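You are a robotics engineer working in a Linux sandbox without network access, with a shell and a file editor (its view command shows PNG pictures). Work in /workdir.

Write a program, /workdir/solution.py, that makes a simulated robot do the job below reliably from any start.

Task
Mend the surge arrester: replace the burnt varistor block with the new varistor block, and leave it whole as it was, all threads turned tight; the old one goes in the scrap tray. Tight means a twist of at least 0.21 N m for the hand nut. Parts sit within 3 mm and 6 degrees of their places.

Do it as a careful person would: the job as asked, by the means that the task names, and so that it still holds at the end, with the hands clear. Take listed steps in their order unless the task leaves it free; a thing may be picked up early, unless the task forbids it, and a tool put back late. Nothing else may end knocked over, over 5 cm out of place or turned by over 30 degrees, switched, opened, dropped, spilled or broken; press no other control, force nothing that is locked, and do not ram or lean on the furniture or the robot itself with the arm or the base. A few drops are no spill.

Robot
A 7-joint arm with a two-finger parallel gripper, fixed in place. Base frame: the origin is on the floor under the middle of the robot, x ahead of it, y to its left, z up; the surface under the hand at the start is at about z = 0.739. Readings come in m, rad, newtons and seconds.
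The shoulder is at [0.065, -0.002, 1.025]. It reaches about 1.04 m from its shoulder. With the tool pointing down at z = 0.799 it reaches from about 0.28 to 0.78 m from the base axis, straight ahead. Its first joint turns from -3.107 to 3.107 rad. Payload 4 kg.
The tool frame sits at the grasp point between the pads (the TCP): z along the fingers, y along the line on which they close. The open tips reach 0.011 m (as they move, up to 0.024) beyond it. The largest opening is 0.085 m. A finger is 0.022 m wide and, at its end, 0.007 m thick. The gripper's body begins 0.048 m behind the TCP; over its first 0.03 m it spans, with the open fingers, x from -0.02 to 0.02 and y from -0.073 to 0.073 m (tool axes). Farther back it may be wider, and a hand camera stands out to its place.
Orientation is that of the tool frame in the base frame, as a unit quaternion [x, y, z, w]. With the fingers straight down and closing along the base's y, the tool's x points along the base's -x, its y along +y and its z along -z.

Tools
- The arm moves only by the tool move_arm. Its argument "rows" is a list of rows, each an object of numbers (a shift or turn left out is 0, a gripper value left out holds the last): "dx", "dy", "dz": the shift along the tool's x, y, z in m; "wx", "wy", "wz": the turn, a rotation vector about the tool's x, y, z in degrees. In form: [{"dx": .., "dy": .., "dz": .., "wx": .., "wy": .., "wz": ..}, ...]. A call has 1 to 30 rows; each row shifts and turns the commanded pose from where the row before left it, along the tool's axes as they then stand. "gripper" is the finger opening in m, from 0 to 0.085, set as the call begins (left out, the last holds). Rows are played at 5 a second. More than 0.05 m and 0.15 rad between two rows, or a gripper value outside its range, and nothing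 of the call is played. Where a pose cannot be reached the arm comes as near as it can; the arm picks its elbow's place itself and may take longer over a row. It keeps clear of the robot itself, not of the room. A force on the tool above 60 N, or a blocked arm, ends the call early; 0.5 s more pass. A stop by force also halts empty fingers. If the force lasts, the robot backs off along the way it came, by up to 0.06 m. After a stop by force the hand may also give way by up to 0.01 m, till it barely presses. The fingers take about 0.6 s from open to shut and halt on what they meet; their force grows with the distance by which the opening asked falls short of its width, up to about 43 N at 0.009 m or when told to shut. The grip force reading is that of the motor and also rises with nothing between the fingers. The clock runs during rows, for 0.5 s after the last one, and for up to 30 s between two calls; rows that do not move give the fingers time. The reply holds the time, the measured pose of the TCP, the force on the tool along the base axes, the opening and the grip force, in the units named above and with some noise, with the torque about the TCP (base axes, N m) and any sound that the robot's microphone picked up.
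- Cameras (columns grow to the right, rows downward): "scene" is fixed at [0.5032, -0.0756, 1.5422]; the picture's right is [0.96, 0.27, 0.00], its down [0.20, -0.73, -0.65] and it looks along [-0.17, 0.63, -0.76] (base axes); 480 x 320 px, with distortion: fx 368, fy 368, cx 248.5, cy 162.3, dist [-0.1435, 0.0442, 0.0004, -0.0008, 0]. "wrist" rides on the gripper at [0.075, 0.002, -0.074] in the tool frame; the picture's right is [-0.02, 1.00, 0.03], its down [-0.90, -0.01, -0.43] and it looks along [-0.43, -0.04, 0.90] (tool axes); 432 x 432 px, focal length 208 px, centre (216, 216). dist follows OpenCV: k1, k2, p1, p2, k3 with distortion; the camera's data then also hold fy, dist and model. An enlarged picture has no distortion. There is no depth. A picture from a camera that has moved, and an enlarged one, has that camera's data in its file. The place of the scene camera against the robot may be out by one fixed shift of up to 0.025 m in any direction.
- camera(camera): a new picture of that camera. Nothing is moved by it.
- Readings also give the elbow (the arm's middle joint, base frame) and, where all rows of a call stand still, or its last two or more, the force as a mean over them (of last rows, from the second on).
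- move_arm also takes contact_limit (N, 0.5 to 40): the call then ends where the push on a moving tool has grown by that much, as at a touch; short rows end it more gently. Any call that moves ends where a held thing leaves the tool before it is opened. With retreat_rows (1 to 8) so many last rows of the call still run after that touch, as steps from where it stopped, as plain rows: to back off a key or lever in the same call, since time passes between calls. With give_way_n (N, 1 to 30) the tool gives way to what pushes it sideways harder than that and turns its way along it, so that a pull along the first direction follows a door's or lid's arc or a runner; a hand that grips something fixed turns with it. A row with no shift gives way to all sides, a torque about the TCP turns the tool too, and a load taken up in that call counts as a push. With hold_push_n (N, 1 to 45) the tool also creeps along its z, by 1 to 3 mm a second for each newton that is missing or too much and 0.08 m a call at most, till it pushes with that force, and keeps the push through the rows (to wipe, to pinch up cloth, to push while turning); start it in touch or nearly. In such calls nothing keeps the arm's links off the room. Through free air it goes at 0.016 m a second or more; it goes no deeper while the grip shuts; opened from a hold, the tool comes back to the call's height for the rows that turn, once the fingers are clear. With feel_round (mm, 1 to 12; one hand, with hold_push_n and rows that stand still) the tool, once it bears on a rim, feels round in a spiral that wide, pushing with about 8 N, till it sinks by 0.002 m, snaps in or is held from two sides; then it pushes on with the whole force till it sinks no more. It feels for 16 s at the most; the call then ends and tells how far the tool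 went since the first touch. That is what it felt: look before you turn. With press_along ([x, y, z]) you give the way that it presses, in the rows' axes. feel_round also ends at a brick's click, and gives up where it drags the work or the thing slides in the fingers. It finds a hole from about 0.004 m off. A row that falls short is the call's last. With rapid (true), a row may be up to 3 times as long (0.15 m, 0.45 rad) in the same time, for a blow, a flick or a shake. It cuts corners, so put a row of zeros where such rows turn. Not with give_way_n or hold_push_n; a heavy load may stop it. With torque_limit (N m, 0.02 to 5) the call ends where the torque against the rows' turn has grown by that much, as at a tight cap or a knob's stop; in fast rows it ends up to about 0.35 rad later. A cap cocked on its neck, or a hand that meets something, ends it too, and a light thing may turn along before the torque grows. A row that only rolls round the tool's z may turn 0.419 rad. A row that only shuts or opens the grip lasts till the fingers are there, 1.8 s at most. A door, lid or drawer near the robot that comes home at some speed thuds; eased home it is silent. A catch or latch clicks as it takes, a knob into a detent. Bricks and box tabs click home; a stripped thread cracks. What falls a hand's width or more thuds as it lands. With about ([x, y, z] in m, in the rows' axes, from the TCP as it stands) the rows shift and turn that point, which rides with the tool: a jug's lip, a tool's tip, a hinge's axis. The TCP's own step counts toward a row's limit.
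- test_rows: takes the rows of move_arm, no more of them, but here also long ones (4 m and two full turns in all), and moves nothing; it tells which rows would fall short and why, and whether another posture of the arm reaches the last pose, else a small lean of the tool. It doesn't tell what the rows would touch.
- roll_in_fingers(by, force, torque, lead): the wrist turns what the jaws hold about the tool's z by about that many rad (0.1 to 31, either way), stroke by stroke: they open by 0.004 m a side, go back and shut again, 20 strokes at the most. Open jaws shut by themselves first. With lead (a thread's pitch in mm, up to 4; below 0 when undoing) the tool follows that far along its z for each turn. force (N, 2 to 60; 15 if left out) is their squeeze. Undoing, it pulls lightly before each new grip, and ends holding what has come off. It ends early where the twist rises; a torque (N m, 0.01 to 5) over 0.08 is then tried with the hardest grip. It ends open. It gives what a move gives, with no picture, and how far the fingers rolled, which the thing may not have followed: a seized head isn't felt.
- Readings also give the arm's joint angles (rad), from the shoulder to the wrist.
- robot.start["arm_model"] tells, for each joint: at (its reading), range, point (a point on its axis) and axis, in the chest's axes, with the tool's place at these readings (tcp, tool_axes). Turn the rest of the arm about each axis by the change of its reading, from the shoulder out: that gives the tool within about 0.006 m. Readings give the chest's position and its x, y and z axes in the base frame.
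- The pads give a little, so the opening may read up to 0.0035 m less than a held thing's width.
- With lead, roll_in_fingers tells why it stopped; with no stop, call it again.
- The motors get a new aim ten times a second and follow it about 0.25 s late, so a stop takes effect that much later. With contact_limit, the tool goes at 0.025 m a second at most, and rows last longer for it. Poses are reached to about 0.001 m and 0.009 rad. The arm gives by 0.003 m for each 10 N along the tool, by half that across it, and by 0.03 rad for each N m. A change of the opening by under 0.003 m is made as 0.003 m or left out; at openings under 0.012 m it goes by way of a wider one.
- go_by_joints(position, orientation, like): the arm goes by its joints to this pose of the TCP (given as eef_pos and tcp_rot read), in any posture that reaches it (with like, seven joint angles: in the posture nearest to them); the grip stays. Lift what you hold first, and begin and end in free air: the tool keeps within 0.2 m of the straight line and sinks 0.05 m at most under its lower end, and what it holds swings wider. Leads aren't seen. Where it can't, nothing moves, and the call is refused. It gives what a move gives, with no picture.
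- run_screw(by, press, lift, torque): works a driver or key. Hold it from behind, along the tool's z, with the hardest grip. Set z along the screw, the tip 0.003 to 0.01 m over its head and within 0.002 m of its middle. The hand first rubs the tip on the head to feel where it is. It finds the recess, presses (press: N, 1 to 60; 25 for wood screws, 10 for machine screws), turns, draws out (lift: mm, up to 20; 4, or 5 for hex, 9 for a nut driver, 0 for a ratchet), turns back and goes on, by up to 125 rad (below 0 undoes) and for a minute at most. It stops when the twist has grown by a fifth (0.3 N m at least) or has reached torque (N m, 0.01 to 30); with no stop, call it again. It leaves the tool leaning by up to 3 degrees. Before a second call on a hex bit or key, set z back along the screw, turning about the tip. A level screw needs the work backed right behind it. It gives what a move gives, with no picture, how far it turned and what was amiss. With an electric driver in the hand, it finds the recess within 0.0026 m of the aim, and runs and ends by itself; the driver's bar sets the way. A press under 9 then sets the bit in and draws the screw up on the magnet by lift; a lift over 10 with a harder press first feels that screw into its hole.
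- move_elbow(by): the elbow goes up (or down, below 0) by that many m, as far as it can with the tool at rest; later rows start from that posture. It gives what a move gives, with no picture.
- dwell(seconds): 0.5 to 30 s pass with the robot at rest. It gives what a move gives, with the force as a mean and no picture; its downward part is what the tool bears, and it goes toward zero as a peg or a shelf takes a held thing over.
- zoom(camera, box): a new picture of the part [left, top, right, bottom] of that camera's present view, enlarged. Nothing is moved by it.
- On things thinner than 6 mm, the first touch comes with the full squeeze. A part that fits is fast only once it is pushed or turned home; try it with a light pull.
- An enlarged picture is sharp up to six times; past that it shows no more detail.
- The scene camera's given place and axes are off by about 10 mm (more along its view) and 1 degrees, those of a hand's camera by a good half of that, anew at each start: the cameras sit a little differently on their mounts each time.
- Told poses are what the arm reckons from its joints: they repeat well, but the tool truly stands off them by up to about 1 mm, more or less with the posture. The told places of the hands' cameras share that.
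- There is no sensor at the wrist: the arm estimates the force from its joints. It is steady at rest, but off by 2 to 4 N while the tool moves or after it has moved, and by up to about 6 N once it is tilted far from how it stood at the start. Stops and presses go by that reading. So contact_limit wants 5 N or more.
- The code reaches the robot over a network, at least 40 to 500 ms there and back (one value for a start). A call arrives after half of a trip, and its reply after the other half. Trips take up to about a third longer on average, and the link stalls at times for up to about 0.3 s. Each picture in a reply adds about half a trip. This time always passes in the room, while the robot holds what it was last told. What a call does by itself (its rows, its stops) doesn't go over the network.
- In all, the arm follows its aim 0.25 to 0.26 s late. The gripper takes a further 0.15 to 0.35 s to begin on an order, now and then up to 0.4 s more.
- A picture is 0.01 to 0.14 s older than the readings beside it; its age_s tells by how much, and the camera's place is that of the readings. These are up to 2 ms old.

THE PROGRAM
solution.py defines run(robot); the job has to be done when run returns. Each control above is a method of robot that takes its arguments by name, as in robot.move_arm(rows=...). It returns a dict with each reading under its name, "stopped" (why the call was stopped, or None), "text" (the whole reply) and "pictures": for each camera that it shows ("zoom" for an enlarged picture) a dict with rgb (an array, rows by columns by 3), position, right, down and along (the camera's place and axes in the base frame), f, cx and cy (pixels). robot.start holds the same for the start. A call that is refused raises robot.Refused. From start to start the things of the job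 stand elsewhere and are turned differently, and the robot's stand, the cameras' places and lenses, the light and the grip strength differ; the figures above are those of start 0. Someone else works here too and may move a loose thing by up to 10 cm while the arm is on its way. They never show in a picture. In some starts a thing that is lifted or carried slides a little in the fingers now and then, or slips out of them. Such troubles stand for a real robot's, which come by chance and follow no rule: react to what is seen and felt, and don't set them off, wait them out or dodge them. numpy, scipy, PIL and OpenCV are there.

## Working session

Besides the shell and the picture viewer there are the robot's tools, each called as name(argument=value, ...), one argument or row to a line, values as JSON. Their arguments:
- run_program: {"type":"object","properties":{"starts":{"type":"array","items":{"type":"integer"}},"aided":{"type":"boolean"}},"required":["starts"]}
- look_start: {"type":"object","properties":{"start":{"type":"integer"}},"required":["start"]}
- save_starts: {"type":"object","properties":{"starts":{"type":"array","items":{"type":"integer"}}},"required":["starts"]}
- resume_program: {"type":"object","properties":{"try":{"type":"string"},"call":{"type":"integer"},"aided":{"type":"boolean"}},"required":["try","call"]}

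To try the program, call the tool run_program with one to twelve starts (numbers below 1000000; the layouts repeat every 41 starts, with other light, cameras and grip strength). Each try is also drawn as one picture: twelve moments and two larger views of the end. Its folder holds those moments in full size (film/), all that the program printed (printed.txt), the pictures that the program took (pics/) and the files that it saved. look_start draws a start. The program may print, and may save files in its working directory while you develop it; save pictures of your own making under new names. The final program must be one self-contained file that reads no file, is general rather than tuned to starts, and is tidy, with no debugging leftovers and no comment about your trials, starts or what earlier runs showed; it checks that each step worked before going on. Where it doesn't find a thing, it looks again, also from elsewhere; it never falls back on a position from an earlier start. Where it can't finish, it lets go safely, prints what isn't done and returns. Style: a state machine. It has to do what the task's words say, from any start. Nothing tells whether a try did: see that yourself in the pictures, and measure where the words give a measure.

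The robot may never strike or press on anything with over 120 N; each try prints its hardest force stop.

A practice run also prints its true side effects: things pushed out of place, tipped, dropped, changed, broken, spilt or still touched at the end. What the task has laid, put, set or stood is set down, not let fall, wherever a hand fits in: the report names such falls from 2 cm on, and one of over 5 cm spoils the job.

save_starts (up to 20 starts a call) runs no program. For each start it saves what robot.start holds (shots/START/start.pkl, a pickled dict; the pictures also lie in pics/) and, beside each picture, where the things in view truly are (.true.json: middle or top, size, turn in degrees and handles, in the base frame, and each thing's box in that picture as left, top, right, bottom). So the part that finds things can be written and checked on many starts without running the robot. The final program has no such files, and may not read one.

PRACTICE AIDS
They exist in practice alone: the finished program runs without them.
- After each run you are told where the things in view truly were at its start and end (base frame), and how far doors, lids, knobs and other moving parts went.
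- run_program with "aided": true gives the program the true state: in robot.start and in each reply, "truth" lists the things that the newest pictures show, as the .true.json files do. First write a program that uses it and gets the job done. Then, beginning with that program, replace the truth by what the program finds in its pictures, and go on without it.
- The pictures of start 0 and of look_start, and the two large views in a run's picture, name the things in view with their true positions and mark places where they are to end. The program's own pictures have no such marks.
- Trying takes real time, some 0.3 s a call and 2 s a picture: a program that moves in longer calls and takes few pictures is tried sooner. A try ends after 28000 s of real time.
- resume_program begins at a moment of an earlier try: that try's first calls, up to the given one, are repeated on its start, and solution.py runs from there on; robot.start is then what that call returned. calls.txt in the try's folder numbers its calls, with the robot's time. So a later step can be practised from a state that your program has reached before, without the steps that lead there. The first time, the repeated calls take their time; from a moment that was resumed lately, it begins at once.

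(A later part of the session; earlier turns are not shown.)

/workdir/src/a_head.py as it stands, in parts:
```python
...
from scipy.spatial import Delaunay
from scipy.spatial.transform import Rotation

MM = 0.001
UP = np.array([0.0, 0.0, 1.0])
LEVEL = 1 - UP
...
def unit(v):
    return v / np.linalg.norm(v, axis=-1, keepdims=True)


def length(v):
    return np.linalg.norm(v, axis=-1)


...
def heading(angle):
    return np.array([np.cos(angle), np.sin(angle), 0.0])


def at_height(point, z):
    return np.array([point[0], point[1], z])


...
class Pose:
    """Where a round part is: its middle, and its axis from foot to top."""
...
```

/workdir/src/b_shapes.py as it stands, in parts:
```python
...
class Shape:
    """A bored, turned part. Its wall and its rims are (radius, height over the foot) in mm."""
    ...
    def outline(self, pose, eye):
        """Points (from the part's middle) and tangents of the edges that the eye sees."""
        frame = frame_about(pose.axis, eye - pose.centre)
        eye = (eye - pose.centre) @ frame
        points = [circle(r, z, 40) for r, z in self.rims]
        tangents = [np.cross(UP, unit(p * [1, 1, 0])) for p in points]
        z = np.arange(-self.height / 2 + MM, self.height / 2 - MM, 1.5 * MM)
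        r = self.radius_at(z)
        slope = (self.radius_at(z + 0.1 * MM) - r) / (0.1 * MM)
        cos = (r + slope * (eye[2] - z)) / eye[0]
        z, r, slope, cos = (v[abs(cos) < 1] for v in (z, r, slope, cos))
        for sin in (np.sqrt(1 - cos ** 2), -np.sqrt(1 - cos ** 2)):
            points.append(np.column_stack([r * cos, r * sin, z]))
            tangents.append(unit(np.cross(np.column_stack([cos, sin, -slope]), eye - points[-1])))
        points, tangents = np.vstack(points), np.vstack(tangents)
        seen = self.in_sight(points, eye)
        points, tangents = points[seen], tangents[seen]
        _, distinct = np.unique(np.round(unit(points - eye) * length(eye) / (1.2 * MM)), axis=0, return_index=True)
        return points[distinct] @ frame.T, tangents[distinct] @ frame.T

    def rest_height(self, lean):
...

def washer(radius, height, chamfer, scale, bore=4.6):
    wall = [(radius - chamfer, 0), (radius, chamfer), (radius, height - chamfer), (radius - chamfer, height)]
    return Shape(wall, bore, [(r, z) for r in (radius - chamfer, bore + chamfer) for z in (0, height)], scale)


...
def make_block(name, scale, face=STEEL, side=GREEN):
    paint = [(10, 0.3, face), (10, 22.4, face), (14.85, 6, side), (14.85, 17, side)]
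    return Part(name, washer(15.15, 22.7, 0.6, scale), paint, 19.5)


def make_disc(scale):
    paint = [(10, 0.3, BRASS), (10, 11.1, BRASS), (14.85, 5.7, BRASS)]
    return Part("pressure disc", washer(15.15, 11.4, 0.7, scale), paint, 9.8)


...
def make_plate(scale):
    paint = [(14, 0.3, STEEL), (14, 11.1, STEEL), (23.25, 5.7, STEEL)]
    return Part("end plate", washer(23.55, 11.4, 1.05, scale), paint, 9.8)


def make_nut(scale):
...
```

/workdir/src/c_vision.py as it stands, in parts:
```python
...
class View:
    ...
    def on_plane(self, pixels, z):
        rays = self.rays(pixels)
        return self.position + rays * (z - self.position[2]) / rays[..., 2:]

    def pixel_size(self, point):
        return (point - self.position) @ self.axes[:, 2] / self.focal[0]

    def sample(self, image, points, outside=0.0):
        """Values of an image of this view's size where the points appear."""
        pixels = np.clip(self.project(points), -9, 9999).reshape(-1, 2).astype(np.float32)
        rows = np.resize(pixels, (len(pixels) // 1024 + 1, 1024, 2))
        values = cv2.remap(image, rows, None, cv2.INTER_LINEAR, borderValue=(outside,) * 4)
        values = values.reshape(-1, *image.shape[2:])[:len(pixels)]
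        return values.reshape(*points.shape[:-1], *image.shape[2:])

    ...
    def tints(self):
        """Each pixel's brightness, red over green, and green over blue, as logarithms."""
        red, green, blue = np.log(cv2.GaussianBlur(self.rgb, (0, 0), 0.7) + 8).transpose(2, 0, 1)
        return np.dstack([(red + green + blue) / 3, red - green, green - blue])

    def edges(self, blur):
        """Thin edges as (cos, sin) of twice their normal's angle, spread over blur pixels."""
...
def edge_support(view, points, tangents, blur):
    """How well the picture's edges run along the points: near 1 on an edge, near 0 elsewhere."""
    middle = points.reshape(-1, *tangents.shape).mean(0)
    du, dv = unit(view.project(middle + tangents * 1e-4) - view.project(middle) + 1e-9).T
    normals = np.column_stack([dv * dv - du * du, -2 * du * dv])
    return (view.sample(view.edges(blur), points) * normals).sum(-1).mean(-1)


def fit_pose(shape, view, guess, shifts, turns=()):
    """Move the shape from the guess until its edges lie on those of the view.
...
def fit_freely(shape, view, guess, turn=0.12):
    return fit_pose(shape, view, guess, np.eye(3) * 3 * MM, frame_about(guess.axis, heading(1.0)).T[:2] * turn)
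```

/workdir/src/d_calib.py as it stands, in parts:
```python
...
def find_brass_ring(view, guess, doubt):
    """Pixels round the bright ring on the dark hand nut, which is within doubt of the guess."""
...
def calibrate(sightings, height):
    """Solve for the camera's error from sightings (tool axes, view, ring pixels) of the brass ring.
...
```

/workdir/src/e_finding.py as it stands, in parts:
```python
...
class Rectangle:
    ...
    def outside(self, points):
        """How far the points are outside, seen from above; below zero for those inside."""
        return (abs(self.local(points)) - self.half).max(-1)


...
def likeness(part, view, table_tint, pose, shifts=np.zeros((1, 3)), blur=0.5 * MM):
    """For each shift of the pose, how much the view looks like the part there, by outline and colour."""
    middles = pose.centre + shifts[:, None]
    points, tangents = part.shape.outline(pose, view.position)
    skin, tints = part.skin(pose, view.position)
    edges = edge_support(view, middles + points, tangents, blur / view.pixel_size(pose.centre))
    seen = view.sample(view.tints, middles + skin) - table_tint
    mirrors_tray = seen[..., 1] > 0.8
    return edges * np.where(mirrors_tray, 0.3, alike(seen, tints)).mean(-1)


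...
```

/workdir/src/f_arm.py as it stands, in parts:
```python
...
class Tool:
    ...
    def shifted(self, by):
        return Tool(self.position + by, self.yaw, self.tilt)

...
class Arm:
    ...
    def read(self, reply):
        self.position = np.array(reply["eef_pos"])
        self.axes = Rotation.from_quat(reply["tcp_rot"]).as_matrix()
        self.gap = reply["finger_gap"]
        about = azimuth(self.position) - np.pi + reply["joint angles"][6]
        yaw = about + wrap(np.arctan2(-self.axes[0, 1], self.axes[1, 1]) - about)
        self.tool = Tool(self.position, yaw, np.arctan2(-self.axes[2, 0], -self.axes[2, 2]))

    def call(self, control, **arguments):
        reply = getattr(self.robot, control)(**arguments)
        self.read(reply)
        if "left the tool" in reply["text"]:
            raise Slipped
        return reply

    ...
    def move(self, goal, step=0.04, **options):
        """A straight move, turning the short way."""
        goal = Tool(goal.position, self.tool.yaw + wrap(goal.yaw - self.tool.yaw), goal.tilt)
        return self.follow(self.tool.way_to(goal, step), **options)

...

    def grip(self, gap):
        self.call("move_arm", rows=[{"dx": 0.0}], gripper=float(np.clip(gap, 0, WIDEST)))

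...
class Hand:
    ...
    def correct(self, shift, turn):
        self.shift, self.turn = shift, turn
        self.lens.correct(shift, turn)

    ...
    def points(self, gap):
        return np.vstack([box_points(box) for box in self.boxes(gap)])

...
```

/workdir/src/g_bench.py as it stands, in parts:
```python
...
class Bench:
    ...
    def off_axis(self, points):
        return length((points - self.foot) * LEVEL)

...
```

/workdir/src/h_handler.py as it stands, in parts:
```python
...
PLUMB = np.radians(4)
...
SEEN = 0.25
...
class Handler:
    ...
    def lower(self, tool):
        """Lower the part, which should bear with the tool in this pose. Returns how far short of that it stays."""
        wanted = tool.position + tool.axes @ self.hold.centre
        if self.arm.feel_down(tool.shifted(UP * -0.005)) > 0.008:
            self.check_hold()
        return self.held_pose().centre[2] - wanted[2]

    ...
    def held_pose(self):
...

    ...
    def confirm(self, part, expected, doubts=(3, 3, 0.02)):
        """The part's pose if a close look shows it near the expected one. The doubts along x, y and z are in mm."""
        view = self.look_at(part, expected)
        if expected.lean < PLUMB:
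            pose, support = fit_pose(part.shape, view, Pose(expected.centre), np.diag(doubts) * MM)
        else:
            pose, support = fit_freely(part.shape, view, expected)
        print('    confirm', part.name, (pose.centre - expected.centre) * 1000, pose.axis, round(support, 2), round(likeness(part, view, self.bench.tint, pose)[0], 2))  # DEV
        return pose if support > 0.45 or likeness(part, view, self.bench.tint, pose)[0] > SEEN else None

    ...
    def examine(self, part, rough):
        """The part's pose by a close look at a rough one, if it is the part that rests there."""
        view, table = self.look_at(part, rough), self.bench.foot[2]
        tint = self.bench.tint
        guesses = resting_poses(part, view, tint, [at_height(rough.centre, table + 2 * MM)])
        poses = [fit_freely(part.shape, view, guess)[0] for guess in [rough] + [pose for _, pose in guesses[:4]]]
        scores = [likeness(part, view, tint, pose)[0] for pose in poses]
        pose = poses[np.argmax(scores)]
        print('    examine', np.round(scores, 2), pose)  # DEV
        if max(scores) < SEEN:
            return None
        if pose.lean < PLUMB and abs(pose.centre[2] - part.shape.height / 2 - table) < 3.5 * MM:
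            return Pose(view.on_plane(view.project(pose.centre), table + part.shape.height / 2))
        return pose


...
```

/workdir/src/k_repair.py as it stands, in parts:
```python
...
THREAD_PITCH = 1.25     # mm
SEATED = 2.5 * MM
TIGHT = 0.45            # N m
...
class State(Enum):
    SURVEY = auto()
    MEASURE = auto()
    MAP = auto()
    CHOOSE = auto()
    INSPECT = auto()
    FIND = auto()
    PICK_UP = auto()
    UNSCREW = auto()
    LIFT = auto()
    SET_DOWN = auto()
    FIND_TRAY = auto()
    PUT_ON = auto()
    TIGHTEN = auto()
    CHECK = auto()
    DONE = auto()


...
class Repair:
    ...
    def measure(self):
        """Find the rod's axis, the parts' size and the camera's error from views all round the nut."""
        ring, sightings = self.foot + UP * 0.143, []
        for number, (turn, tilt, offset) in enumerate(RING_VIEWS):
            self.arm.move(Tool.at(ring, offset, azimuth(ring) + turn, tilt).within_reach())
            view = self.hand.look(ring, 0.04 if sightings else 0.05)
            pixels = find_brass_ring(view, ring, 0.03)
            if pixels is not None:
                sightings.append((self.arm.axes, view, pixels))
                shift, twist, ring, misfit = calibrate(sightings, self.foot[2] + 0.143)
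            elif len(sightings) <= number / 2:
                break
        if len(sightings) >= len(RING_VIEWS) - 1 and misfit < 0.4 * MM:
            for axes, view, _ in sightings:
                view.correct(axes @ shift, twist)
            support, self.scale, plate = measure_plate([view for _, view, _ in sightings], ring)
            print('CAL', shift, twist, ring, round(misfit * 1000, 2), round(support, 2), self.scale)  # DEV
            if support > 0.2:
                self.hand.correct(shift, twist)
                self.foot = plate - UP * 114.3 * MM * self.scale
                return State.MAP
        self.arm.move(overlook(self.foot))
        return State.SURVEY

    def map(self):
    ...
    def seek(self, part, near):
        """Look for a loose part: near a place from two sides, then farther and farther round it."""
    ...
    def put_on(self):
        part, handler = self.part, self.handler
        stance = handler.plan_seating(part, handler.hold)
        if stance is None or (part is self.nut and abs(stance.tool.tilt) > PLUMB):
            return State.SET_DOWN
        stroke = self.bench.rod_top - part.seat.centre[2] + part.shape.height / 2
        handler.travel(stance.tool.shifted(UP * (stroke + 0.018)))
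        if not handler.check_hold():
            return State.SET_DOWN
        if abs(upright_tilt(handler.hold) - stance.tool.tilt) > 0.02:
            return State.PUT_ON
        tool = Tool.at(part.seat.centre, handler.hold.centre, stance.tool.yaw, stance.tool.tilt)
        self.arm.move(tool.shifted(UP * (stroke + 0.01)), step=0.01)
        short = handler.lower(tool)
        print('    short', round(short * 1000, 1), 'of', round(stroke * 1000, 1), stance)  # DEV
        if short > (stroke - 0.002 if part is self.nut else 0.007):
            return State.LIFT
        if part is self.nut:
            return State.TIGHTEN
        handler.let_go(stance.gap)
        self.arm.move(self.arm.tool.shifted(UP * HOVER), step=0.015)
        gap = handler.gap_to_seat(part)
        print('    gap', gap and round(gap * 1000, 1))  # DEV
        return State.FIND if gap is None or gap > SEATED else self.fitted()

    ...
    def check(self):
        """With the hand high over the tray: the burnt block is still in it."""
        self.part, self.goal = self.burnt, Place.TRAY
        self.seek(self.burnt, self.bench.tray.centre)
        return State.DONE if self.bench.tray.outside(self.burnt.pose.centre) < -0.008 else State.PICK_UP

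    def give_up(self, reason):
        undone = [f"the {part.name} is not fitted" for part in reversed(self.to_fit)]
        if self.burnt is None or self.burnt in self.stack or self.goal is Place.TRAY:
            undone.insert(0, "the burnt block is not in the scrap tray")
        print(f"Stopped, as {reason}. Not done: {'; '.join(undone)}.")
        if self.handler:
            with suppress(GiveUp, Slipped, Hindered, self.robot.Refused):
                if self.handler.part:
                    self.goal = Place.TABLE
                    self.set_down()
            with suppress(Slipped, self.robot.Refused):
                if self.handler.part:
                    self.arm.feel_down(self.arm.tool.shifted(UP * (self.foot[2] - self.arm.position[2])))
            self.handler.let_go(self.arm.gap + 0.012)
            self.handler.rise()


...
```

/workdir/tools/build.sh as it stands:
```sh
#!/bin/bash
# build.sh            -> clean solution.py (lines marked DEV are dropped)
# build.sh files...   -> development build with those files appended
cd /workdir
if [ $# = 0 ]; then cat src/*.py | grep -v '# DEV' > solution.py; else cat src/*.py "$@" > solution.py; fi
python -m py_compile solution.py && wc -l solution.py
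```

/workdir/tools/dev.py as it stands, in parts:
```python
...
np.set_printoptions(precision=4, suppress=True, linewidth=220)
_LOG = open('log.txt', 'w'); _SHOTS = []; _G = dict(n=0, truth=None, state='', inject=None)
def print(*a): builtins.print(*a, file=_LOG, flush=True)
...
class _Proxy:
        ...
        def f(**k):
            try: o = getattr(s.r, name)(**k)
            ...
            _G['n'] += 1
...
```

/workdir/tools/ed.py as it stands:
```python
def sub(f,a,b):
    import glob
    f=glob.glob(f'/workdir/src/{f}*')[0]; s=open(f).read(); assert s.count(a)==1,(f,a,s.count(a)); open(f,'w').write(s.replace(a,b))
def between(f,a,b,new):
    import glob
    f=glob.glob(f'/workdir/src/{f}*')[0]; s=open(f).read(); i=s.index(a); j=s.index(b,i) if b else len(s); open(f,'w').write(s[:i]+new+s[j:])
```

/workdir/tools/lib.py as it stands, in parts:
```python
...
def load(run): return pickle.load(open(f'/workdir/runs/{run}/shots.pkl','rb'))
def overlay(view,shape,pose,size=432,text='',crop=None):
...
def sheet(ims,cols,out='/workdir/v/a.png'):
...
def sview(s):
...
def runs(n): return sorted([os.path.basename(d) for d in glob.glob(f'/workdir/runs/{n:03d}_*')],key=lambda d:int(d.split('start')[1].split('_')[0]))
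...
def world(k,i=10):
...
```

View /workdir/v/a.png

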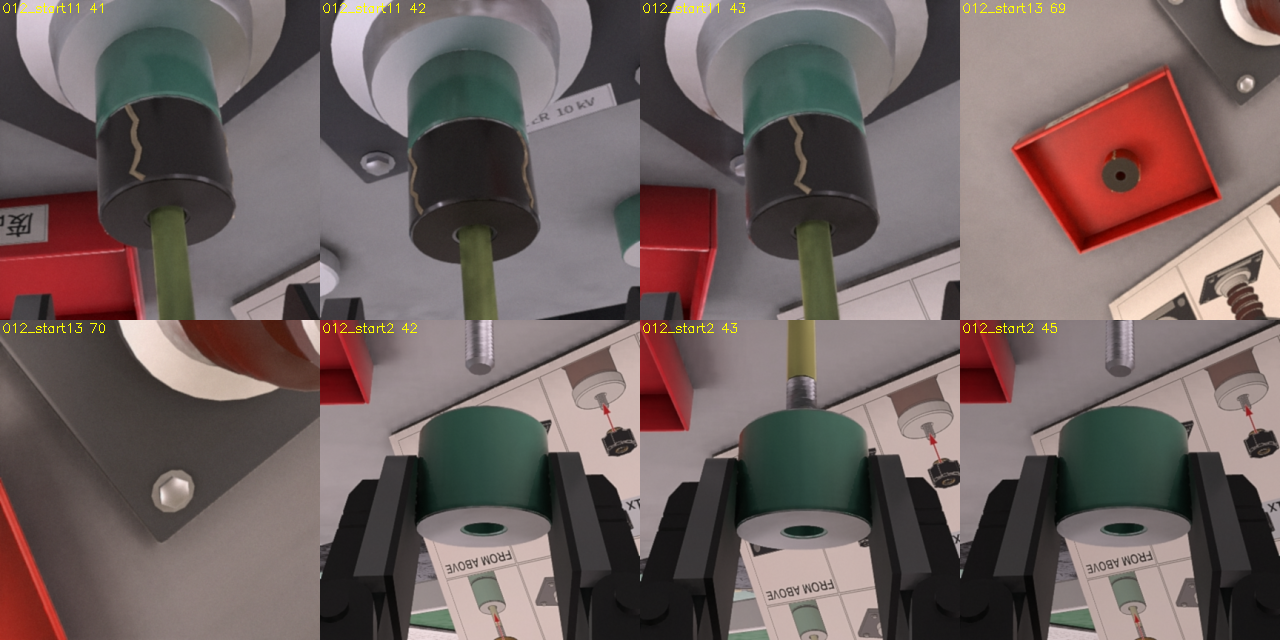

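```bash
cd /workdir && cat > tools/t7.py <<'E'
exec(open('/workdir/tools/lib.py').read())
for k in [r for n in sys.argv[1:] for r in runs(int(n))]:
    foot,S=pickle.load(open(f'/workdir/runs/{k}/foot.pkl','rb')); sh=load(k)
    T={t['name']:t for s in sh[:12] for t in s['truth'] or []}
    tz=T['varistor block']['foot_top_z'][0]; pl=np.array(T['end plate']['centre']); St=(pl[2]-tz)/0.1143
    cal=[l for l in open(f'/workdir/runs/{k}/log.txt') if l.startswith('CAL')][-1].split()[-3:-1]
    print(k,'S %.3f true %.3f (%+.1f%%)'%(S,St,(S/St-1)*100),'foot err',(foot-at_height(pl,tz))*1000,'plate z err %.1f'%((foot[2]+.1143*S-pl[2])*1000),cal,T['end plate']['size'],T['varistor block']['size'],T['porcelain housing']['size'],T['hand nut']['size'])
E
python tools/t7.py 11 12
```

```text
011_start0 S 0.997 true 0.997 (+0.0%) foot err [-0.53  0.59  0.89] plate z err 0.9 ['0.11', '0.45'] [0.048, 0.048, 0.011] [0.03, 0.03, 0.023] [0.055, 0.055, 0.079] [0.027, 0.027, 0.017]
011_start1 S 1.030 true 1.032 (-0.2%) foot err [0.25 0.4  1.26] plate z err 1.0 ['0.13', '0.41'] [0.049, 0.049, 0.012] [0.032, 0.032, 0.024] [0.057, 0.057, 0.082] [0.028, 0.028, 0.018]
011_start3 S 0.967 true 0.971 (-0.4%) foot err [-0.05 -0.48  1.5 ] plate z err 1.1 ['0.12', '0.46'] [0.046, 0.046, 0.011] [0.03, 0.03, 0.022] [0.053, 0.053, 0.077] [0.026, 0.026, 0.017]
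011_start7 S 1.082 true 1.085 (-0.2%) foot err [-0.2  -0.83  0.76] plate z err 0.5 ['0.16', '0.37'] [0.052, 0.052, 0.012] [0.033, 0.033, 0.025] [0.059, 0.059, 0.086] [0.03, 0.03, 0.019]
011_start9 S 0.977 true 0.980 (-0.2%) foot err [ 0.66 -0.67  1.1 ] plate z err 0.8 ['0.12', '0.46'] [0.047, 0.047, 0.011] [0.03, 0.03, 0.022] [0.054, 0.054, 0.078] [0.027, 0.027, 0.017]
011_start14 S 0.987 true 0.997 (-1.0%) foot err [-0.13  0.51  0.21] plate z err -0.9 ['0.13', '0.47'] [0.047, 0.047, 0.011] [0.03, 0.03, 0.023] [0.054, 0.054, 0.079] [0.027, 0.027, 0.017]
012_start2 S 1.010 true 1.015 (-0.5%) foot err [0.79 0.26 2.  ] plate z err 1.4 ['0.19', '0.37'] [0.048, 0.048, 0.012] [0.031, 0.031, 0.023] [0.056, 0.056, 0.081] [0.028, 0.028, 0.017]
012_start3 S 0.967 true 0.971 (-0.4%) foot err [-0.17 -0.51  1.38] plate z err 1.0 ['0.14', '0.44'] [0.046, 0.046, 0.011] [0.03, 0.03, 0.022] [0.053, 0.053, 0.077] [0.026, 0.026, 0.017]
012_start4 S 1.032 true 1.032 (+0.0%) foot err [0.22 0.25 0.72] plate z err 0.7 ['0.16', '0.4'] [0.049, 0.049, 0.012] [0.032, 0.032, 0.024] [0.057, 0.057, 0.082] [0.028, 0.028, 0.018]
012_start5 S 1.105 true 1.111 (-0.6%) foot err [0.06 0.5  1.65] plate z err 0.9 ['0.14', '0.46'] [0.053, 0.053, 0.013] [0.034, 0.034, 0.025] [0.061, 0.061, 0.088] [0.03, 0.03, 0.019]
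012_start6 S 1.057 true 1.067 (-0.9%) foot err [-0.99  1.62  1.52] plate z err 0.4 ['0.17', '0.45'] [0.051, 0.051, 0.012] [0.032, 0.032, 0.024] [0.058, 0.058, 0.085] [0.029, 0.029, 0.018]
012_start8 S 1.080 true 1.094 (-1.2%) foot err [ 0.5  -0.02  1.39] plate z err -0.2 ['0.14', '0.44'] [0.052, 0.052, 0.012] [0.033, 0.033, 0.025] [0.06, 0.06, 0.086] [0.03, 0.03, 0.019]
012_start9 S 0.977 true 0.980 (-0.2%) foot err [ 0.56 -0.48  1.48] plate z err 1.2 ['0.14', '0.45'] [0.047, 0.047, 0.011] [0.03, 0.03, 0.022] [0.054, 0.054, 0.078] [0.027, 0.027, 0.017]
012_start10 S 0.997 true 1.006 (-0.9%) foot err [ 0.89 -0.48  1.27] plate z err 0.3 ['0.15', '0.43'] [0.048, 0.048, 0.011] [0.031, 0.031, 0.023] [0.055, 0.055, 0.08] [0.027, 0.027, 0.017]
012_start11 S 1.050 true 0.989 (+6.2%) foot err [ 0.4  -0.45 -8.08] plate z err -1.1 ['0.16', '0.41'] [0.047, 0.047, 0.011] [0.03, 0.03, 0.023] [0.054, 0.054, 0.079] [0.027, 0.027, 0.017]
012_start12 S 0.982 true 0.989 (-0.6%) foot err [0.07 0.76 1.49] plate z err 0.8 ['0.13', '0.45'] [0.047, 0.047, 0.011] [0.03, 0.03, 0.023] [0.054, 0.054, 0.079] [0.027, 0.027, 0.017]
012_start13 S 1.090 true 1.094 (-0.3%) foot err [-0.37  0.02  1.16] plate z err 0.7 ['0.15', '0.43'] [0.052, 0.052, 0.013] [0.033, 0.033, 0.025] [0.06, 0.06, 0.087] [0.03, 0.03, 0.019]
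012_start14 S 0.987 true 0.997 (-1.0%) foot err [-0.13  0.46  0.32] plate z err -0.8 ['0.12', '0.48'] [0.047, 0.047, 0.011] [0.03, 0.03, 0.023] [0.054, 0.054, 0.079] [0.027, 0.027, 0.017]
```

```bash
cd /workdir && cat > tools/t8.py <<'E'
exec(open('/workdir/tools/lib.py').read())
from multiprocessing import Pool
def job(k):
    sh=load(k); ms=[s for s in sh if s['tag'].startswith('MEASURE')]
    T={t['name']:t for s in sh[:12] for t in s['truth'] or []}
    tz=T['varistor block']['foot_top_z'][0]; pl=np.array(T['end plate']['centre']); St=(pl[2]-tz)/0.1143
    si=[(s['R'],sview(s),find_brass_ring(sview(s),s['point'],0.03)) for s in ms]; si=[x for x in si if x[2] is not None]
    shift,tw,ring,_=calibrate(si,0.739+0.143)
    for a,v,_ in si: v.correct(a@shift,tw)
    views=[v for _,v,_ in si]
    rr=np.mean([length(v.on_plane(p,ring[2])-ring).mean() for _,v,p in si])/5.68e-3
    out=[]
    scales=np.arange(0.88,1.18,0.005)
    for variant in range(3):
        cur=[]
        for S in scales:
            wall=[(22.5,0),(23.55,1.05),(23.55,10.35),(22.5,11.4)]
            if variant==0: shp=make_plate(S).shape
            elif variant==1: shp=Shape(wall,4.6,wall[1:],S)
            else: shp=make_nut(S).shape
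            pose=Pose(ring-UP*(23.2 if variant<2 else 8.7)*MM*S); places=pose.centre+UP*(np.arange(-3.5,1,0.1) if variant<2 else np.zeros(1))[:,None]*MM; sc=0
            for v in views:
                p,t=shp.outline(pose,v.position); sc=sc+edge_support(v,places[:,None]+p,t,0.25*MM/v.pixel_size(ring))
            cur.append(sc.max()/len(views))
        cur=np.array(cur); i=cur.argmax(); far=abs(scales-scales[i])>0.025
        out.append('%+.1f%% %.2f/%.2f'%((scales[i]/St-1)*100,cur[i],cur[far].max()))
    return k,'ring %+.1f%%'%((rr/St-1)*100),out
with Pool(6) as p:
    for r in p.map(job,[r for n in sys.argv[1:] for r in runs(int(n))]): print(*r)
E
nproc; python tools/t8.py 11 12
```

```text
2
011_start0 ring +1.0% ['-0.2% 0.44/0.41', '+0.8% 0.68/0.42', '-0.2% 0.63/0.56']
011_start1 ring +2.1% ['-0.2% 0.41/0.38', '+0.7% 0.64/0.39', '+0.3% 0.58/0.51']
011_start3 ring +0.4% ['-0.6% 0.46/0.41', '-0.1% 0.69/0.41', '-0.1% 0.61/0.55']
011_start7 ring +1.4% ['-0.4% 0.37/0.37', '+0.5% 0.62/0.37', '+0.5% 0.57/0.52']
011_start9 ring +0.9% ['+0.0% 0.46/0.40', '+0.5% 0.67/0.42', '+0.0% 0.62/0.56']
011_start14 ring -0.4% ['-0.7% 0.47/0.44', '-0.2% 0.71/0.45', '-0.7% 0.66/0.59']
012_start2 ring +1.1% ['-0.5% 0.37/0.34', '+0.0% 0.59/0.38', '+0.5% 0.60/0.53']
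012_start3 ring +0.6% ['-0.6% 0.44/0.40', '+0.4% 0.67/0.42', '-0.1% 0.60/0.54']
012_start4 ring +1.3% ['-0.2% 0.40/0.38', '+0.7% 0.63/0.40', '+0.3% 0.58/0.50']
012_start5 ring +0.5% ['-0.5% 0.46/0.40', '+0.4% 0.68/0.43', '+0.4% 0.64/0.56']
012_start6 ring -0.0% ['-1.2% 0.45/0.40', '-0.2% 0.64/0.39', '-0.7% 0.57/0.53']
012_start8 ring -0.6% ['-1.2% 0.44/0.38', '-0.3% 0.67/0.42', '-0.8% 0.62/0.55']
012_start9 ring +0.9% ['-0.5% 0.45/0.40', '+0.5% 0.66/0.41', '+0.0% 0.61/0.56']
012_start10 ring +0.8% ['-0.6% 0.43/0.38', '-0.1% 0.64/0.39', '-0.6% 0.57/0.54']
012_start11 ring +2.0% ['+6.2% 0.41/0.39', '+1.2% 0.63/0.39', '+0.6% 0.54/0.49']
012_start12 ring +0.1% ['-0.4% 0.45/0.38', '+0.1% 0.65/0.40', '+0.1% 0.59/0.52']
012_start13 ring +1.0% ['-0.3% 0.43/0.41', '+0.1% 0.66/0.41', '-0.3% 0.59/0.53']
012_start14 ring -0.4% ['-1.2% 0.47/0.45', '-0.2% 0.72/0.44', '-0.7% 0.67/0.60']
```

```bash
cd /workdir && rm -f v/a.png; python - <<'E'
exec(open('/workdir/tools/lib.py').read())
ims=[]
for k in ('012_start10','012_start5','012_start4'):
    b,sh=world(k); h=b.parts[4]
    i=[i for i,s in enumerate(sh) if s['tag'].startswith('PUT_ON porc')][-1]
    v=sview(sh[i]); t=[t for t in sh[i]['truth'] if 'housing' in t['name']][0]
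    pose,e=fit_pose(h.shape,v,h.seat,np.diag([.5,.5,3])*MM); print(k,(pose.centre-h.seat.centre)*1000,e,(t['centre']-h.seat.centre)*1000)
    ims.append(overlay(v,h.shape,pose,560))
sheet(ims,3)
E
```

```text
012_start10 [-0.17 -0.85 -0.22] 0.5163109108713386 [-0.89  0.48 -0.75]
012_start5 [0.89 1.47 0.39] 0.6336539845466558 [ 0.94  0.5  -1.5 ]
012_start4 [-0.16  0.84 -0.43] 0.5883593695528065 [-0.22  0.75 -0.6 ]
```

View /workdir/v/a.png

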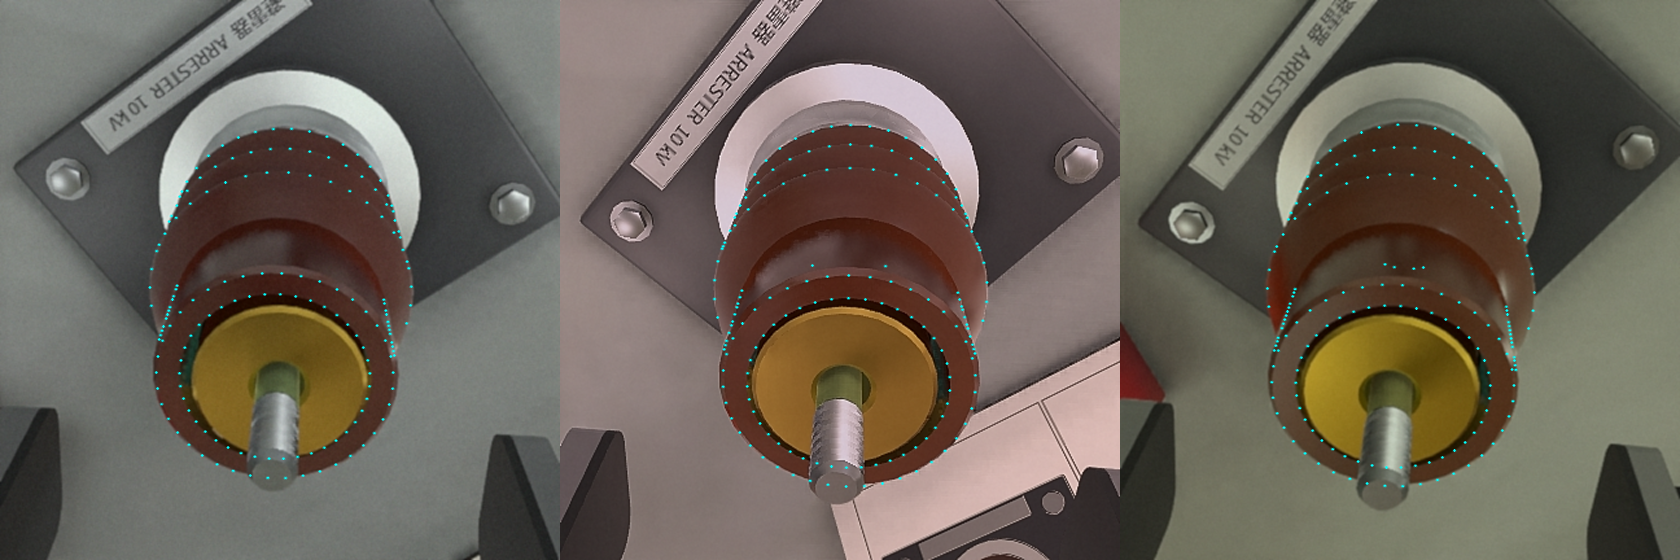

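```bash
cd /workdir && cat > tools/t9.py <<'E'
# radial edge profile round the top of each washer, from the pictures in which it rests on the rod or the table
exec(open('/workdir/tools/lib.py').read())
import collections
A=collections.defaultdict(list)
for k in runs(12)+runs(11):
    if k=='012_start11': continue
    b,sh=world(k)
    T={t['name']:t for s in sh[:12] for t in s['truth'] or []}
    S=b.scale*1.005
    P={'end plate':make_plate(S),'pressure disc':make_disc(S),'varistor block':make_block('b',S)}
    for i,s in enumerate(sh):
        if i<11 or not s['truth'] or s['half']>0.09 or not s['tag'].startswith(('SET_DOWN','PICK_UP')): continue
        v=sview(s)
        for t in s['truth']:
            if t['name'] not in P or t['tilt']>2 or length(np.array(t['centre'])-s['point'])>0.008 or b.off_axis(np.array(t['centre']))<0.02 or s['gap']<P[t['name']].shape.width+0.005: continue
            p=P[t['name']]
            pose,e=fit_pose(p.shape,v,Pose(at_height(t['centre'],b.foot[2]-0.0005+p.shape.height/2)),np.diag([2,2,.02])*MM)
            toward=unit((v.position-pose.centre)*LEVEL); side=np.cross(UP,toward)
            rs=np.arange(3,27,0.1); prof=0
            for sg in (1,-1):
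                ang=np.linspace(-0.25,0.25,7); d=sg*side*np.cos(ang)[:,None]+toward*np.sin(ang)[:,None]
                pts=pose.centre+UP*p.shape.height/2+rs[:,None,None]*S*MM*d
                prof=prof+edge_support(v,pts,np.cross(UP,d),1.0)/2
            A[t['name']].append(prof)
from scipy.signal import find_peaks
for n,a in A.items():
    m=np.mean(a,0); print(n,len(a),[(round(rs[i],2),round(m[i],2)) for i in find_peaks(m,0.1)[0]])
    for x in a[::6]: print('    ',[round(float(rs[i]),1) for i in find_peaks(x,0.3)[0]])
E
python tools/t9.py | sed 's/np.float[0-9]*//g'
```

```text
end plate 34 [((4.2), (0.69)), ((5.6), (0.51)), ((22.3), (0.7)), ((23.5), (0.71)), ((25.8), (0.18))]
     [4.2, 5.6, 22.3, 23.4]
     [4.2, 5.5, 22.3, 23.4]
     [4.2, 5.6, 22.3, 23.4]
     [4.2, 5.5, 22.2, 23.4]
     [4.1, 5.5, 22.3, 23.5]
     [4.2, 5.5, 22.2, 23.4]
pressure disc 35 [((4.3), (0.7)), ((5.4), (0.69)), ((14.5), (0.63)), ((15.1), (0.76))]
     [4.3, 5.3, 15.0]
     [4.3, 5.4, 14.4, 15.1]
     [4.2, 5.4, 15.0]
     [4.3, 5.4, 14.5, 15.1]
     [4.3, 5.4, 15.0]
     [4.3, 5.4, 14.5, 15.2]
varistor block 43 [((4.3), (0.85)), ((5.2), (0.81)), ((14.5), (0.84)), ((15.2), (0.36))]
     [4.3, 5.2, 14.6, 15.2]
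     [4.3, 5.1, 14.7]
     [4.3, 5.2, 14.5, 15.2]
     [4.3, 5.2, 14.5]
     [4.4, 5.2, 14.5, 15.1]
     [4.3, 5.1, 14.5, 15.2]
     [4.3, 5.1, 14.5]
     [4.3, 5.2, 14.5, 15.1]
```

```bash
cd /workdir && python - <<'E'
import sys; sys.path.insert(0,'tools')
from ed import *
sub('b_','''        points, tangents = points[seen], tangents[seen]
        _, distinct = np.unique(np.round(unit(points - eye) * length(eye) / (1.2 * MM)), axis=0, return_index=True)
        return points[distinct] @ frame.T, tangents[distinct] @ frame.T
''','''        apparent = unit(points[seen] - eye) * length(eye)
        crowding = np.exp(-(cdist(apparent, apparent) / (3 * MM)) ** 2).sum(1, keepdims=True)
        return points[seen] @ frame.T, tangents[seen] @ frame.T / crowding
''')
sub('b_','''"""Points (from the part's middle) and tangents of the edges that the eye sees."""''','''"""Points (from the part's middle) on the edges that the eye sees, and tangents as long as each one counts."""''')
sub('a_','from scipy.spatial.transform','from scipy.spatial.distance import cdist\nfrom scipy.spatial.transform')
sub('c_','''    return (view.sample(view.edges(blur), points) * normals).sum(-1).mean(-1)''','''    return np.average((view.sample(view.edges(blur), points) * normals).sum(-1), axis=-1, weights=length(tangents))''')
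E
cat > tools/t10.py <<'E'
exec(open('/workdir/tools/lib.py').read())
import collections
from multiprocessing import Pool
def wash(variant,r,h,c,S):
    wall=[(r-c,0),(r,c),(r,h-c),(r-c,h)]; b=4.3
    rims=[[wall[0],wall[3],(b+1.05,0),(b+1.05,h)],[*wall,(b+1.05,0),(b+1.05,h)],[*wall,(b+1.05,0),(b+1.05,h),(b,1),(b,h-1)]][variant]
    return Shape(wall,b+0.3,rims,S)
D={'end plate':(23.55,11.4,1.2),'pressure disc':(15.2,11.4,0.75),'varistor block':(15.2,22.7,0.65),'burnt varistor block':(15.2,22.7,0.65)}
def job(k):
    b,sh=world(k); S=b.scale*1.004; out=[]
    for i,s in enumerate(sh):
        if i<11 or not s['truth'] or s['half']>0.09: continue
        v=sview(s)
        for t in s['truth']:
            c=np.array(t['centre'])
            if t['name'] not in D or t['tilt']>2 or length(c-s['point'])>0.006: continue
            held=s['gap']<2*D[t['name']][0]*S*MM+0.004
            if held and not s['tag'].startswith('LIFT'): continue
            if not held and b.off_axis(c)>0.01: continue
            for var in range(3):
                pose,e=fit_pose(wash(var,*D[t['name']],S),v,Pose(s['point']),np.diag([.5,.5,3])*MM)
                out.append(((t['name'],held,var),[e,(pose.centre-c)[2]*1000,(pose.centre-c)@unit((v.position-c)*LEVEL)*1000]))
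    return out
R=collections.defaultdict(list)
with Pool(2) as p:
    for o in p.map(job,[k for k in runs(12) if k!='012_start11']):
        for a,x in o: R[a].append(x)
for n,r in sorted(R.items()):
    r=np.array(r); print(n,len(r),'e',np.percentile(r[:,0],[0,50]),'dz %.2f %.2f'%(r[:,1].mean(),r[:,1].std()),'dx %.2f %.2f'%(r[:,2].mean(),r[:,2].std()))
E
python tools/t10.py
```

```text
multiprocessing.pool.RemoteTraceback: 
"""
Traceback (most recent call last):
  File "/workdir/tools/t10.py", line 15, in job
    c=np.array(t['centre'])
               ~^^^^^^^^^^
KeyError: 'centre'
"""

The above exception was the direct cause of the following exception:

Traceback (most recent call last):
  File "/workdir/tools/t10.py", line 26, in <module>
    for o in p.map(job,[k for k in runs(12) if k!='012_start11']):
             ~~~~~^^^^^^^^^^^^^^^^^^^^^^^^^^^^^^^^^^^^^^^^^^^^^^^
KeyError: 'centre'
```

```bash
cd /workdir && sed -i "s/c=np.array(t\['centre'\])/c=np.array(t.get('centre',0))/" tools/t10.py && python tools/t10.py
```

```text
('burnt varistor block', np.False_, 0) 19 e [0.35 0.54] dz 0.44 0.69 dx 0.10 0.95
('burnt varistor block', np.False_, 1) 19 e [0.37 0.56] dz 0.14 0.61 dx -0.14 0.93
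('burnt varistor block', np.False_, 2) 19 e [0.37 0.57] dz 0.14 0.58 dx -0.14 0.92
('burnt varistor block', np.True_, 0) 13 e [0.48 0.6 ] dz 0.65 0.54 dx 0.23 0.78
('burnt varistor block', np.True_, 1) 13 e [0.41 0.55] dz 0.47 0.47 dx 0.11 0.90
('burnt varistor block', np.True_, 2) 13 e [0.38 0.52] dz 0.48 0.47 dx 0.12 0.90
('end plate', np.False_, 0) 21 e [0.63 0.73] dz 0.87 0.54 dx 0.13 0.81
('end plate', np.False_, 1) 21 e [0.67 0.73] dz 1.09 0.58 dx 0.43 0.79
('end plate', np.False_, 2) 21 e [0.64 0.69] dz 1.09 0.58 dx 0.42 0.79
('end plate', np.True_, 0) 22 e [0.59 0.75] dz 0.58 0.57 dx -0.01 0.66
('end plate', np.True_, 1) 22 e [0.59 0.68] dz 0.79 0.57 dx 0.29 0.63
('end plate', np.True_, 2) 22 e [0.61 0.69] dz 0.78 0.55 dx 0.29 0.64
('pressure disc', np.False_, 0) 21 e [0.56 0.64] dz 1.74 0.64 dx 0.48 0.69
('pressure disc', np.False_, 1) 21 e [0.65 0.7 ] dz 1.17 0.56 dx 0.25 0.72
('pressure disc', np.False_, 2) 21 e [0.62 0.67] dz 1.15 0.55 dx 0.25 0.72
('pressure disc', np.True_, 0) 22 e [0.77 0.83] dz 0.53 0.54 dx -0.09 0.60
('pressure disc', np.True_, 1) 22 e [0.75 0.81] dz 0.51 0.54 dx -0.06 0.63
('pressure disc', np.True_, 2) 22 e [0.74 0.78] dz 0.52 0.54 dx -0.06 0.63
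('varistor block', np.False_, 0) 31 e [0.13 0.67] dz 0.48 1.91 dx -0.05 0.75
('varistor block', np.False_, 1) 31 e [0.15 0.61] dz 0.57 1.86 dx 0.03 0.80
('varistor block', np.False_, 2) 31 e [0.14 0.6 ] dz 0.60 1.95 dx 0.08 0.81
('varistor block', np.True_, 0) 29 e [0.66 0.74] dz 0.46 0.65 dx -0.27 0.78
('varistor block', np.True_, 1) 29 e [0.59 0.66] dz 0.48 0.60 dx -0.16 0.80
('varistor block', np.True_, 2) 29 e [0.56 0.63] dz 0.51 0.60 dx -0.15 0.80
```

```bash
cd /workdir && grep -rn "feel_round" exp/*.py | head -3; python - <<'E'
import sys; sys.path.insert(0,'tools')
from ed import *
between('b_','def washer(','# Tints','''def washer(radius, height, chamfer, scale):
    wall = [(radius - chamfer, 0), (radius, chamfer), (radius, height - chamfer), (radius - chamfer, height)]
    return Shape(wall, 4.6, [*wall, (5.35, 0), (5.35, height)], scale)


''')
sub('b_','washer(15.15, 22.7, 0.6, scale)','washer(15.2, 22.7, 0.65, scale)')
sub('b_','washer(15.15, 11.4, 0.7, scale)','washer(15.2, 11.4, 0.75, scale)')
sub('b_','washer(23.55, 11.4, 1.05, scale)','washer(23.6, 11.4, 1.2, scale)')
sub('k_','SEATED = 2.5 * MM','SEATED = 3 * MM')
sub('k_','if support > 0.2:','if support > 0.3:')
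sub('e_','seen[..., 1] > 0.8','seen[..., 1] > 0.45 + np.maximum(tints[:, 1], 0)')
sub('h_','''        return pose if support > 0.45 or likeness(part, view, self.bench.tint, pose)[0] > SEEN else None''',
'''        return pose if support > 0.45 or support > 0.33 and likeness(part, view, self.bench.tint, pose) > SEEN else None''')
between('h_','        poses = [fit_freely','        if pose.lean < PLUMB and abs','''        fits = [fit_freely(part.shape, view, guess) for guess in [rough] + [pose for _, pose in guesses[:4]]]
        scores = [(support > 0.4) * likeness(part, view, tint, pose)[0] for pose, support in fits]
        pose, _ = fits[np.argmax(scores)]
        print('    examine', np.round(scores, 2), np.round([f[1] for f in fits], 2), pose)  # DEV
        if max(scores) < SEEN:
            return None
''')
sub('f_','''    def grip(self, gap):''','''    def feel_round(self):
        """Press down lightly and feel round in a spiral, till what is held sinks over what it bears on."""
        down = (-UP @ self.axes).tolist()
        self.call("move_arm", rows=[{"dx": 0.0}], hold_push_n=8, feel_round=4, press_along=down)

    def grip(self, gap):''')
between('k_','''        short = handler.lower(tool)''','''        if part is self.nut:
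            return State.TIGHTEN''','''        short = handler.lower(tool)
        print('    short', round(short * 1000, 1), 'of', round(stroke * 1000, 1), stance)  # DEV
        enough = stroke - 2 * MM if part is self.nut else SEATED
        if short > enough:
            self.arm.feel_round()
            print('    felt', (handler.held_pose().centre - part.seat.centre) * 1000)  # DEV
            short = handler.lower(self.arm.tool.shifted(UP * (part.seat.centre - handler.held_pose().centre)))
            print('    short', round(short * 1000, 1))  # DEV
        if short > enough:
            return State.LIFT
''')
sub('k_','''        self.arm.move(tool.shifted(UP * (stroke + 0.01)), step=0.01)
''','''        tool = tool.shifted(_G['offset'](self))  # DEV
        self.arm.move(tool.shifted(UP * (stroke + 0.01)), step=0.01)
''')
between('k_','''        self.seek(self.burnt, self.bench.tray.centre)''','    def give_up','''        seen = self.handler.confirm(self.burnt, self.burnt.pose)
        if seen is None:
            self.seek(self.burnt, self.bench.tray.centre)
        return State.DONE if self.bench.tray.outside(self.burnt.pose.centre) < -0.008 else State.PICK_UP

''')
E
sed -i "s/inject=None)/offset=lambda s: np.zeros(3))/" tools/dev.py
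cat > tools/inj_off.py <<'E'

_rng = np.random.default_rng(5)
def _off(s):
    if s.visits[State.PUT_ON, s.part, s.goal] > 1: return np.zeros(3)
    o = heading(_rng.uniform(0, 7) + s.foot[0] * 1000) * _rng.uniform(2, 3.5) * MM; print('    INJECT offset', o * 1000); return o
_G['offset'] = _off
E
tools/build.sh tools/dev.py tools/inj_off.py
```

```text
1474 solution.py
```

run_program(
  starts=[2,11,13,7],
  aided=true,
)

```text
start 2: the program ran to its end; ended at 821 s after 262 calls; force stops 0; side effects: none; picture: runs/013_start2/film.png
truly, at the start (base frame, m): varistor block middle [0.255, 0.396, 0.742], turned -95.0 degrees; porcelain housing middle [0.165, 0.585, 0.8], turned -34.0 degrees; end plate middle [0.165, 0.585, 0.847], turned -34.0 degrees; hand nut middle [0.165, 0.585, 0.864], turned 88.0 degrees; scrap tray top [0.343, 0.492, 0.735], turned -70.0 degrees
truly, at the end (base frame, m): porcelain housing middle [0.166, 0.584, 0.8], turned -33.0 degrees; end plate middle [0.164, 0.585, 0.847], turned -34.0 degrees; hand nut middle [0.165, 0.585, 0.861], turned -36.0 degrees; burnt varistor block middle [0.348, 0.495, 0.747], turned -54.0 degrees; scrap tray top [0.343, 0.492, 0.735], turned -70.0 degrees; scrap tray middle [0.343, 0.492, 0.747], turned -70.0 degrees

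start 11: the program ran to its end; ended at 776 s after 249 calls; force stops 0; side effects: none; picture: runs/013_start11/film.png
truly, at the start (base frame, m): varistor block middle [0.352, 0.248, 0.748], turned 34.0 degrees; porcelain housing middle [0.441, 0.354, 0.805], turned -55.0 degrees; end plate middle [0.441, 0.354, 0.85], turned -55.0 degrees; hand nut middle [0.441, 0.354, 0.865], turned 133.0 degrees; scrap tray top [0.572, 0.238, 0.741], turned -103.0 degrees
truly, at the end (base frame, m): porcelain housing middle [0.441, 0.353, 0.805], turned -56.0 degrees; end plate middle [0.441, 0.354, 0.85], turned -55.0 degrees; hand nut middle [0.441, 0.354, 0.864], turned -109.0 degrees; burnt varistor block middle [0.574, 0.237, 0.752], turned -133.0 degrees; scrap tray top [0.572, 0.238, 0.741], turned -103.0 degrees; scrap tray middle [0.572, 0.238, 0.752], turned -103.0 degrees

start 13: the program ran to its end; ended at 866 s after 255 calls; force stops 0; side effects: none; picture: runs/013_start13/film.png
truly, at the start (base frame, m): varistor block middle [0.53, 0.037, 0.754], turned -146.0 degrees; porcelain housing middle [0.629, 0.122, 0.817], turned -82.0 degrees; end plate middle [0.629, 0.122, 0.867], turned -82.0 degrees; hand nut middle [0.629, 0.122, 0.883], turned -82.0 degrees; scrap tray top [0.679, -0.052, 0.746], turned -99.0 degrees
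truly, at the end (base frame, m): porcelain housing middle [0.627, 0.123, 0.817], turned -82.0 degrees; end plate middle [0.629, 0.121, 0.867], turned -81.0 degrees; hand nut middle [0.629, 0.122, 0.882], turned -13.0 degrees; burnt varistor block middle [0.683, -0.051, 0.758], turned -77.0 degrees; scrap tray top [0.679, -0.052, 0.746], turned -99.0 degrees; scrap tray middle [0.679, -0.052, 0.756], turned -99.0 degrees; leaflet middle [0.882, 0.076, 0.884], turned -82.0 degrees
truly, parts that move: proving unit power switch turns from -18 (shut) to 18 (open) degrees: -18 at the start, -18 to -18 on the way, -18 at the end

start 7: the program ran to its end; ended at 997 s after 308 calls; force stops 0; side effects: none; picture: runs/013_start7/film.png
truly, at the start (base frame, m): varistor block middle [0.492, 0.307, 0.749], turned 0.0 degrees; porcelain housing middle [0.336, 0.505, 0.81], turned -40.0 degrees; end plate middle [0.336, 0.505, 0.86], turned -40.0 degrees; hand nut middle [0.336, 0.505, 0.876], turned -40.0 degrees; scrap tray top [0.316, 0.363, 0.74], turned -31.0 degrees
truly, at the end (base frame, m): porcelain housing middle [0.336, 0.505, 0.81], turned -40.0 degrees; end plate middle [0.337, 0.505, 0.86], turned -40.0 degrees; hand nut middle [0.336, 0.505, 0.876], turned -62.0 degrees; burnt varistor block middle [0.319, 0.364, 0.753], turned -76.0 degrees; scrap tray top [0.316, 0.363, 0.74], turned -31.0 degrees; scrap tray middle [0.316, 0.363, 0.752], turned -31.0 degrees
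```

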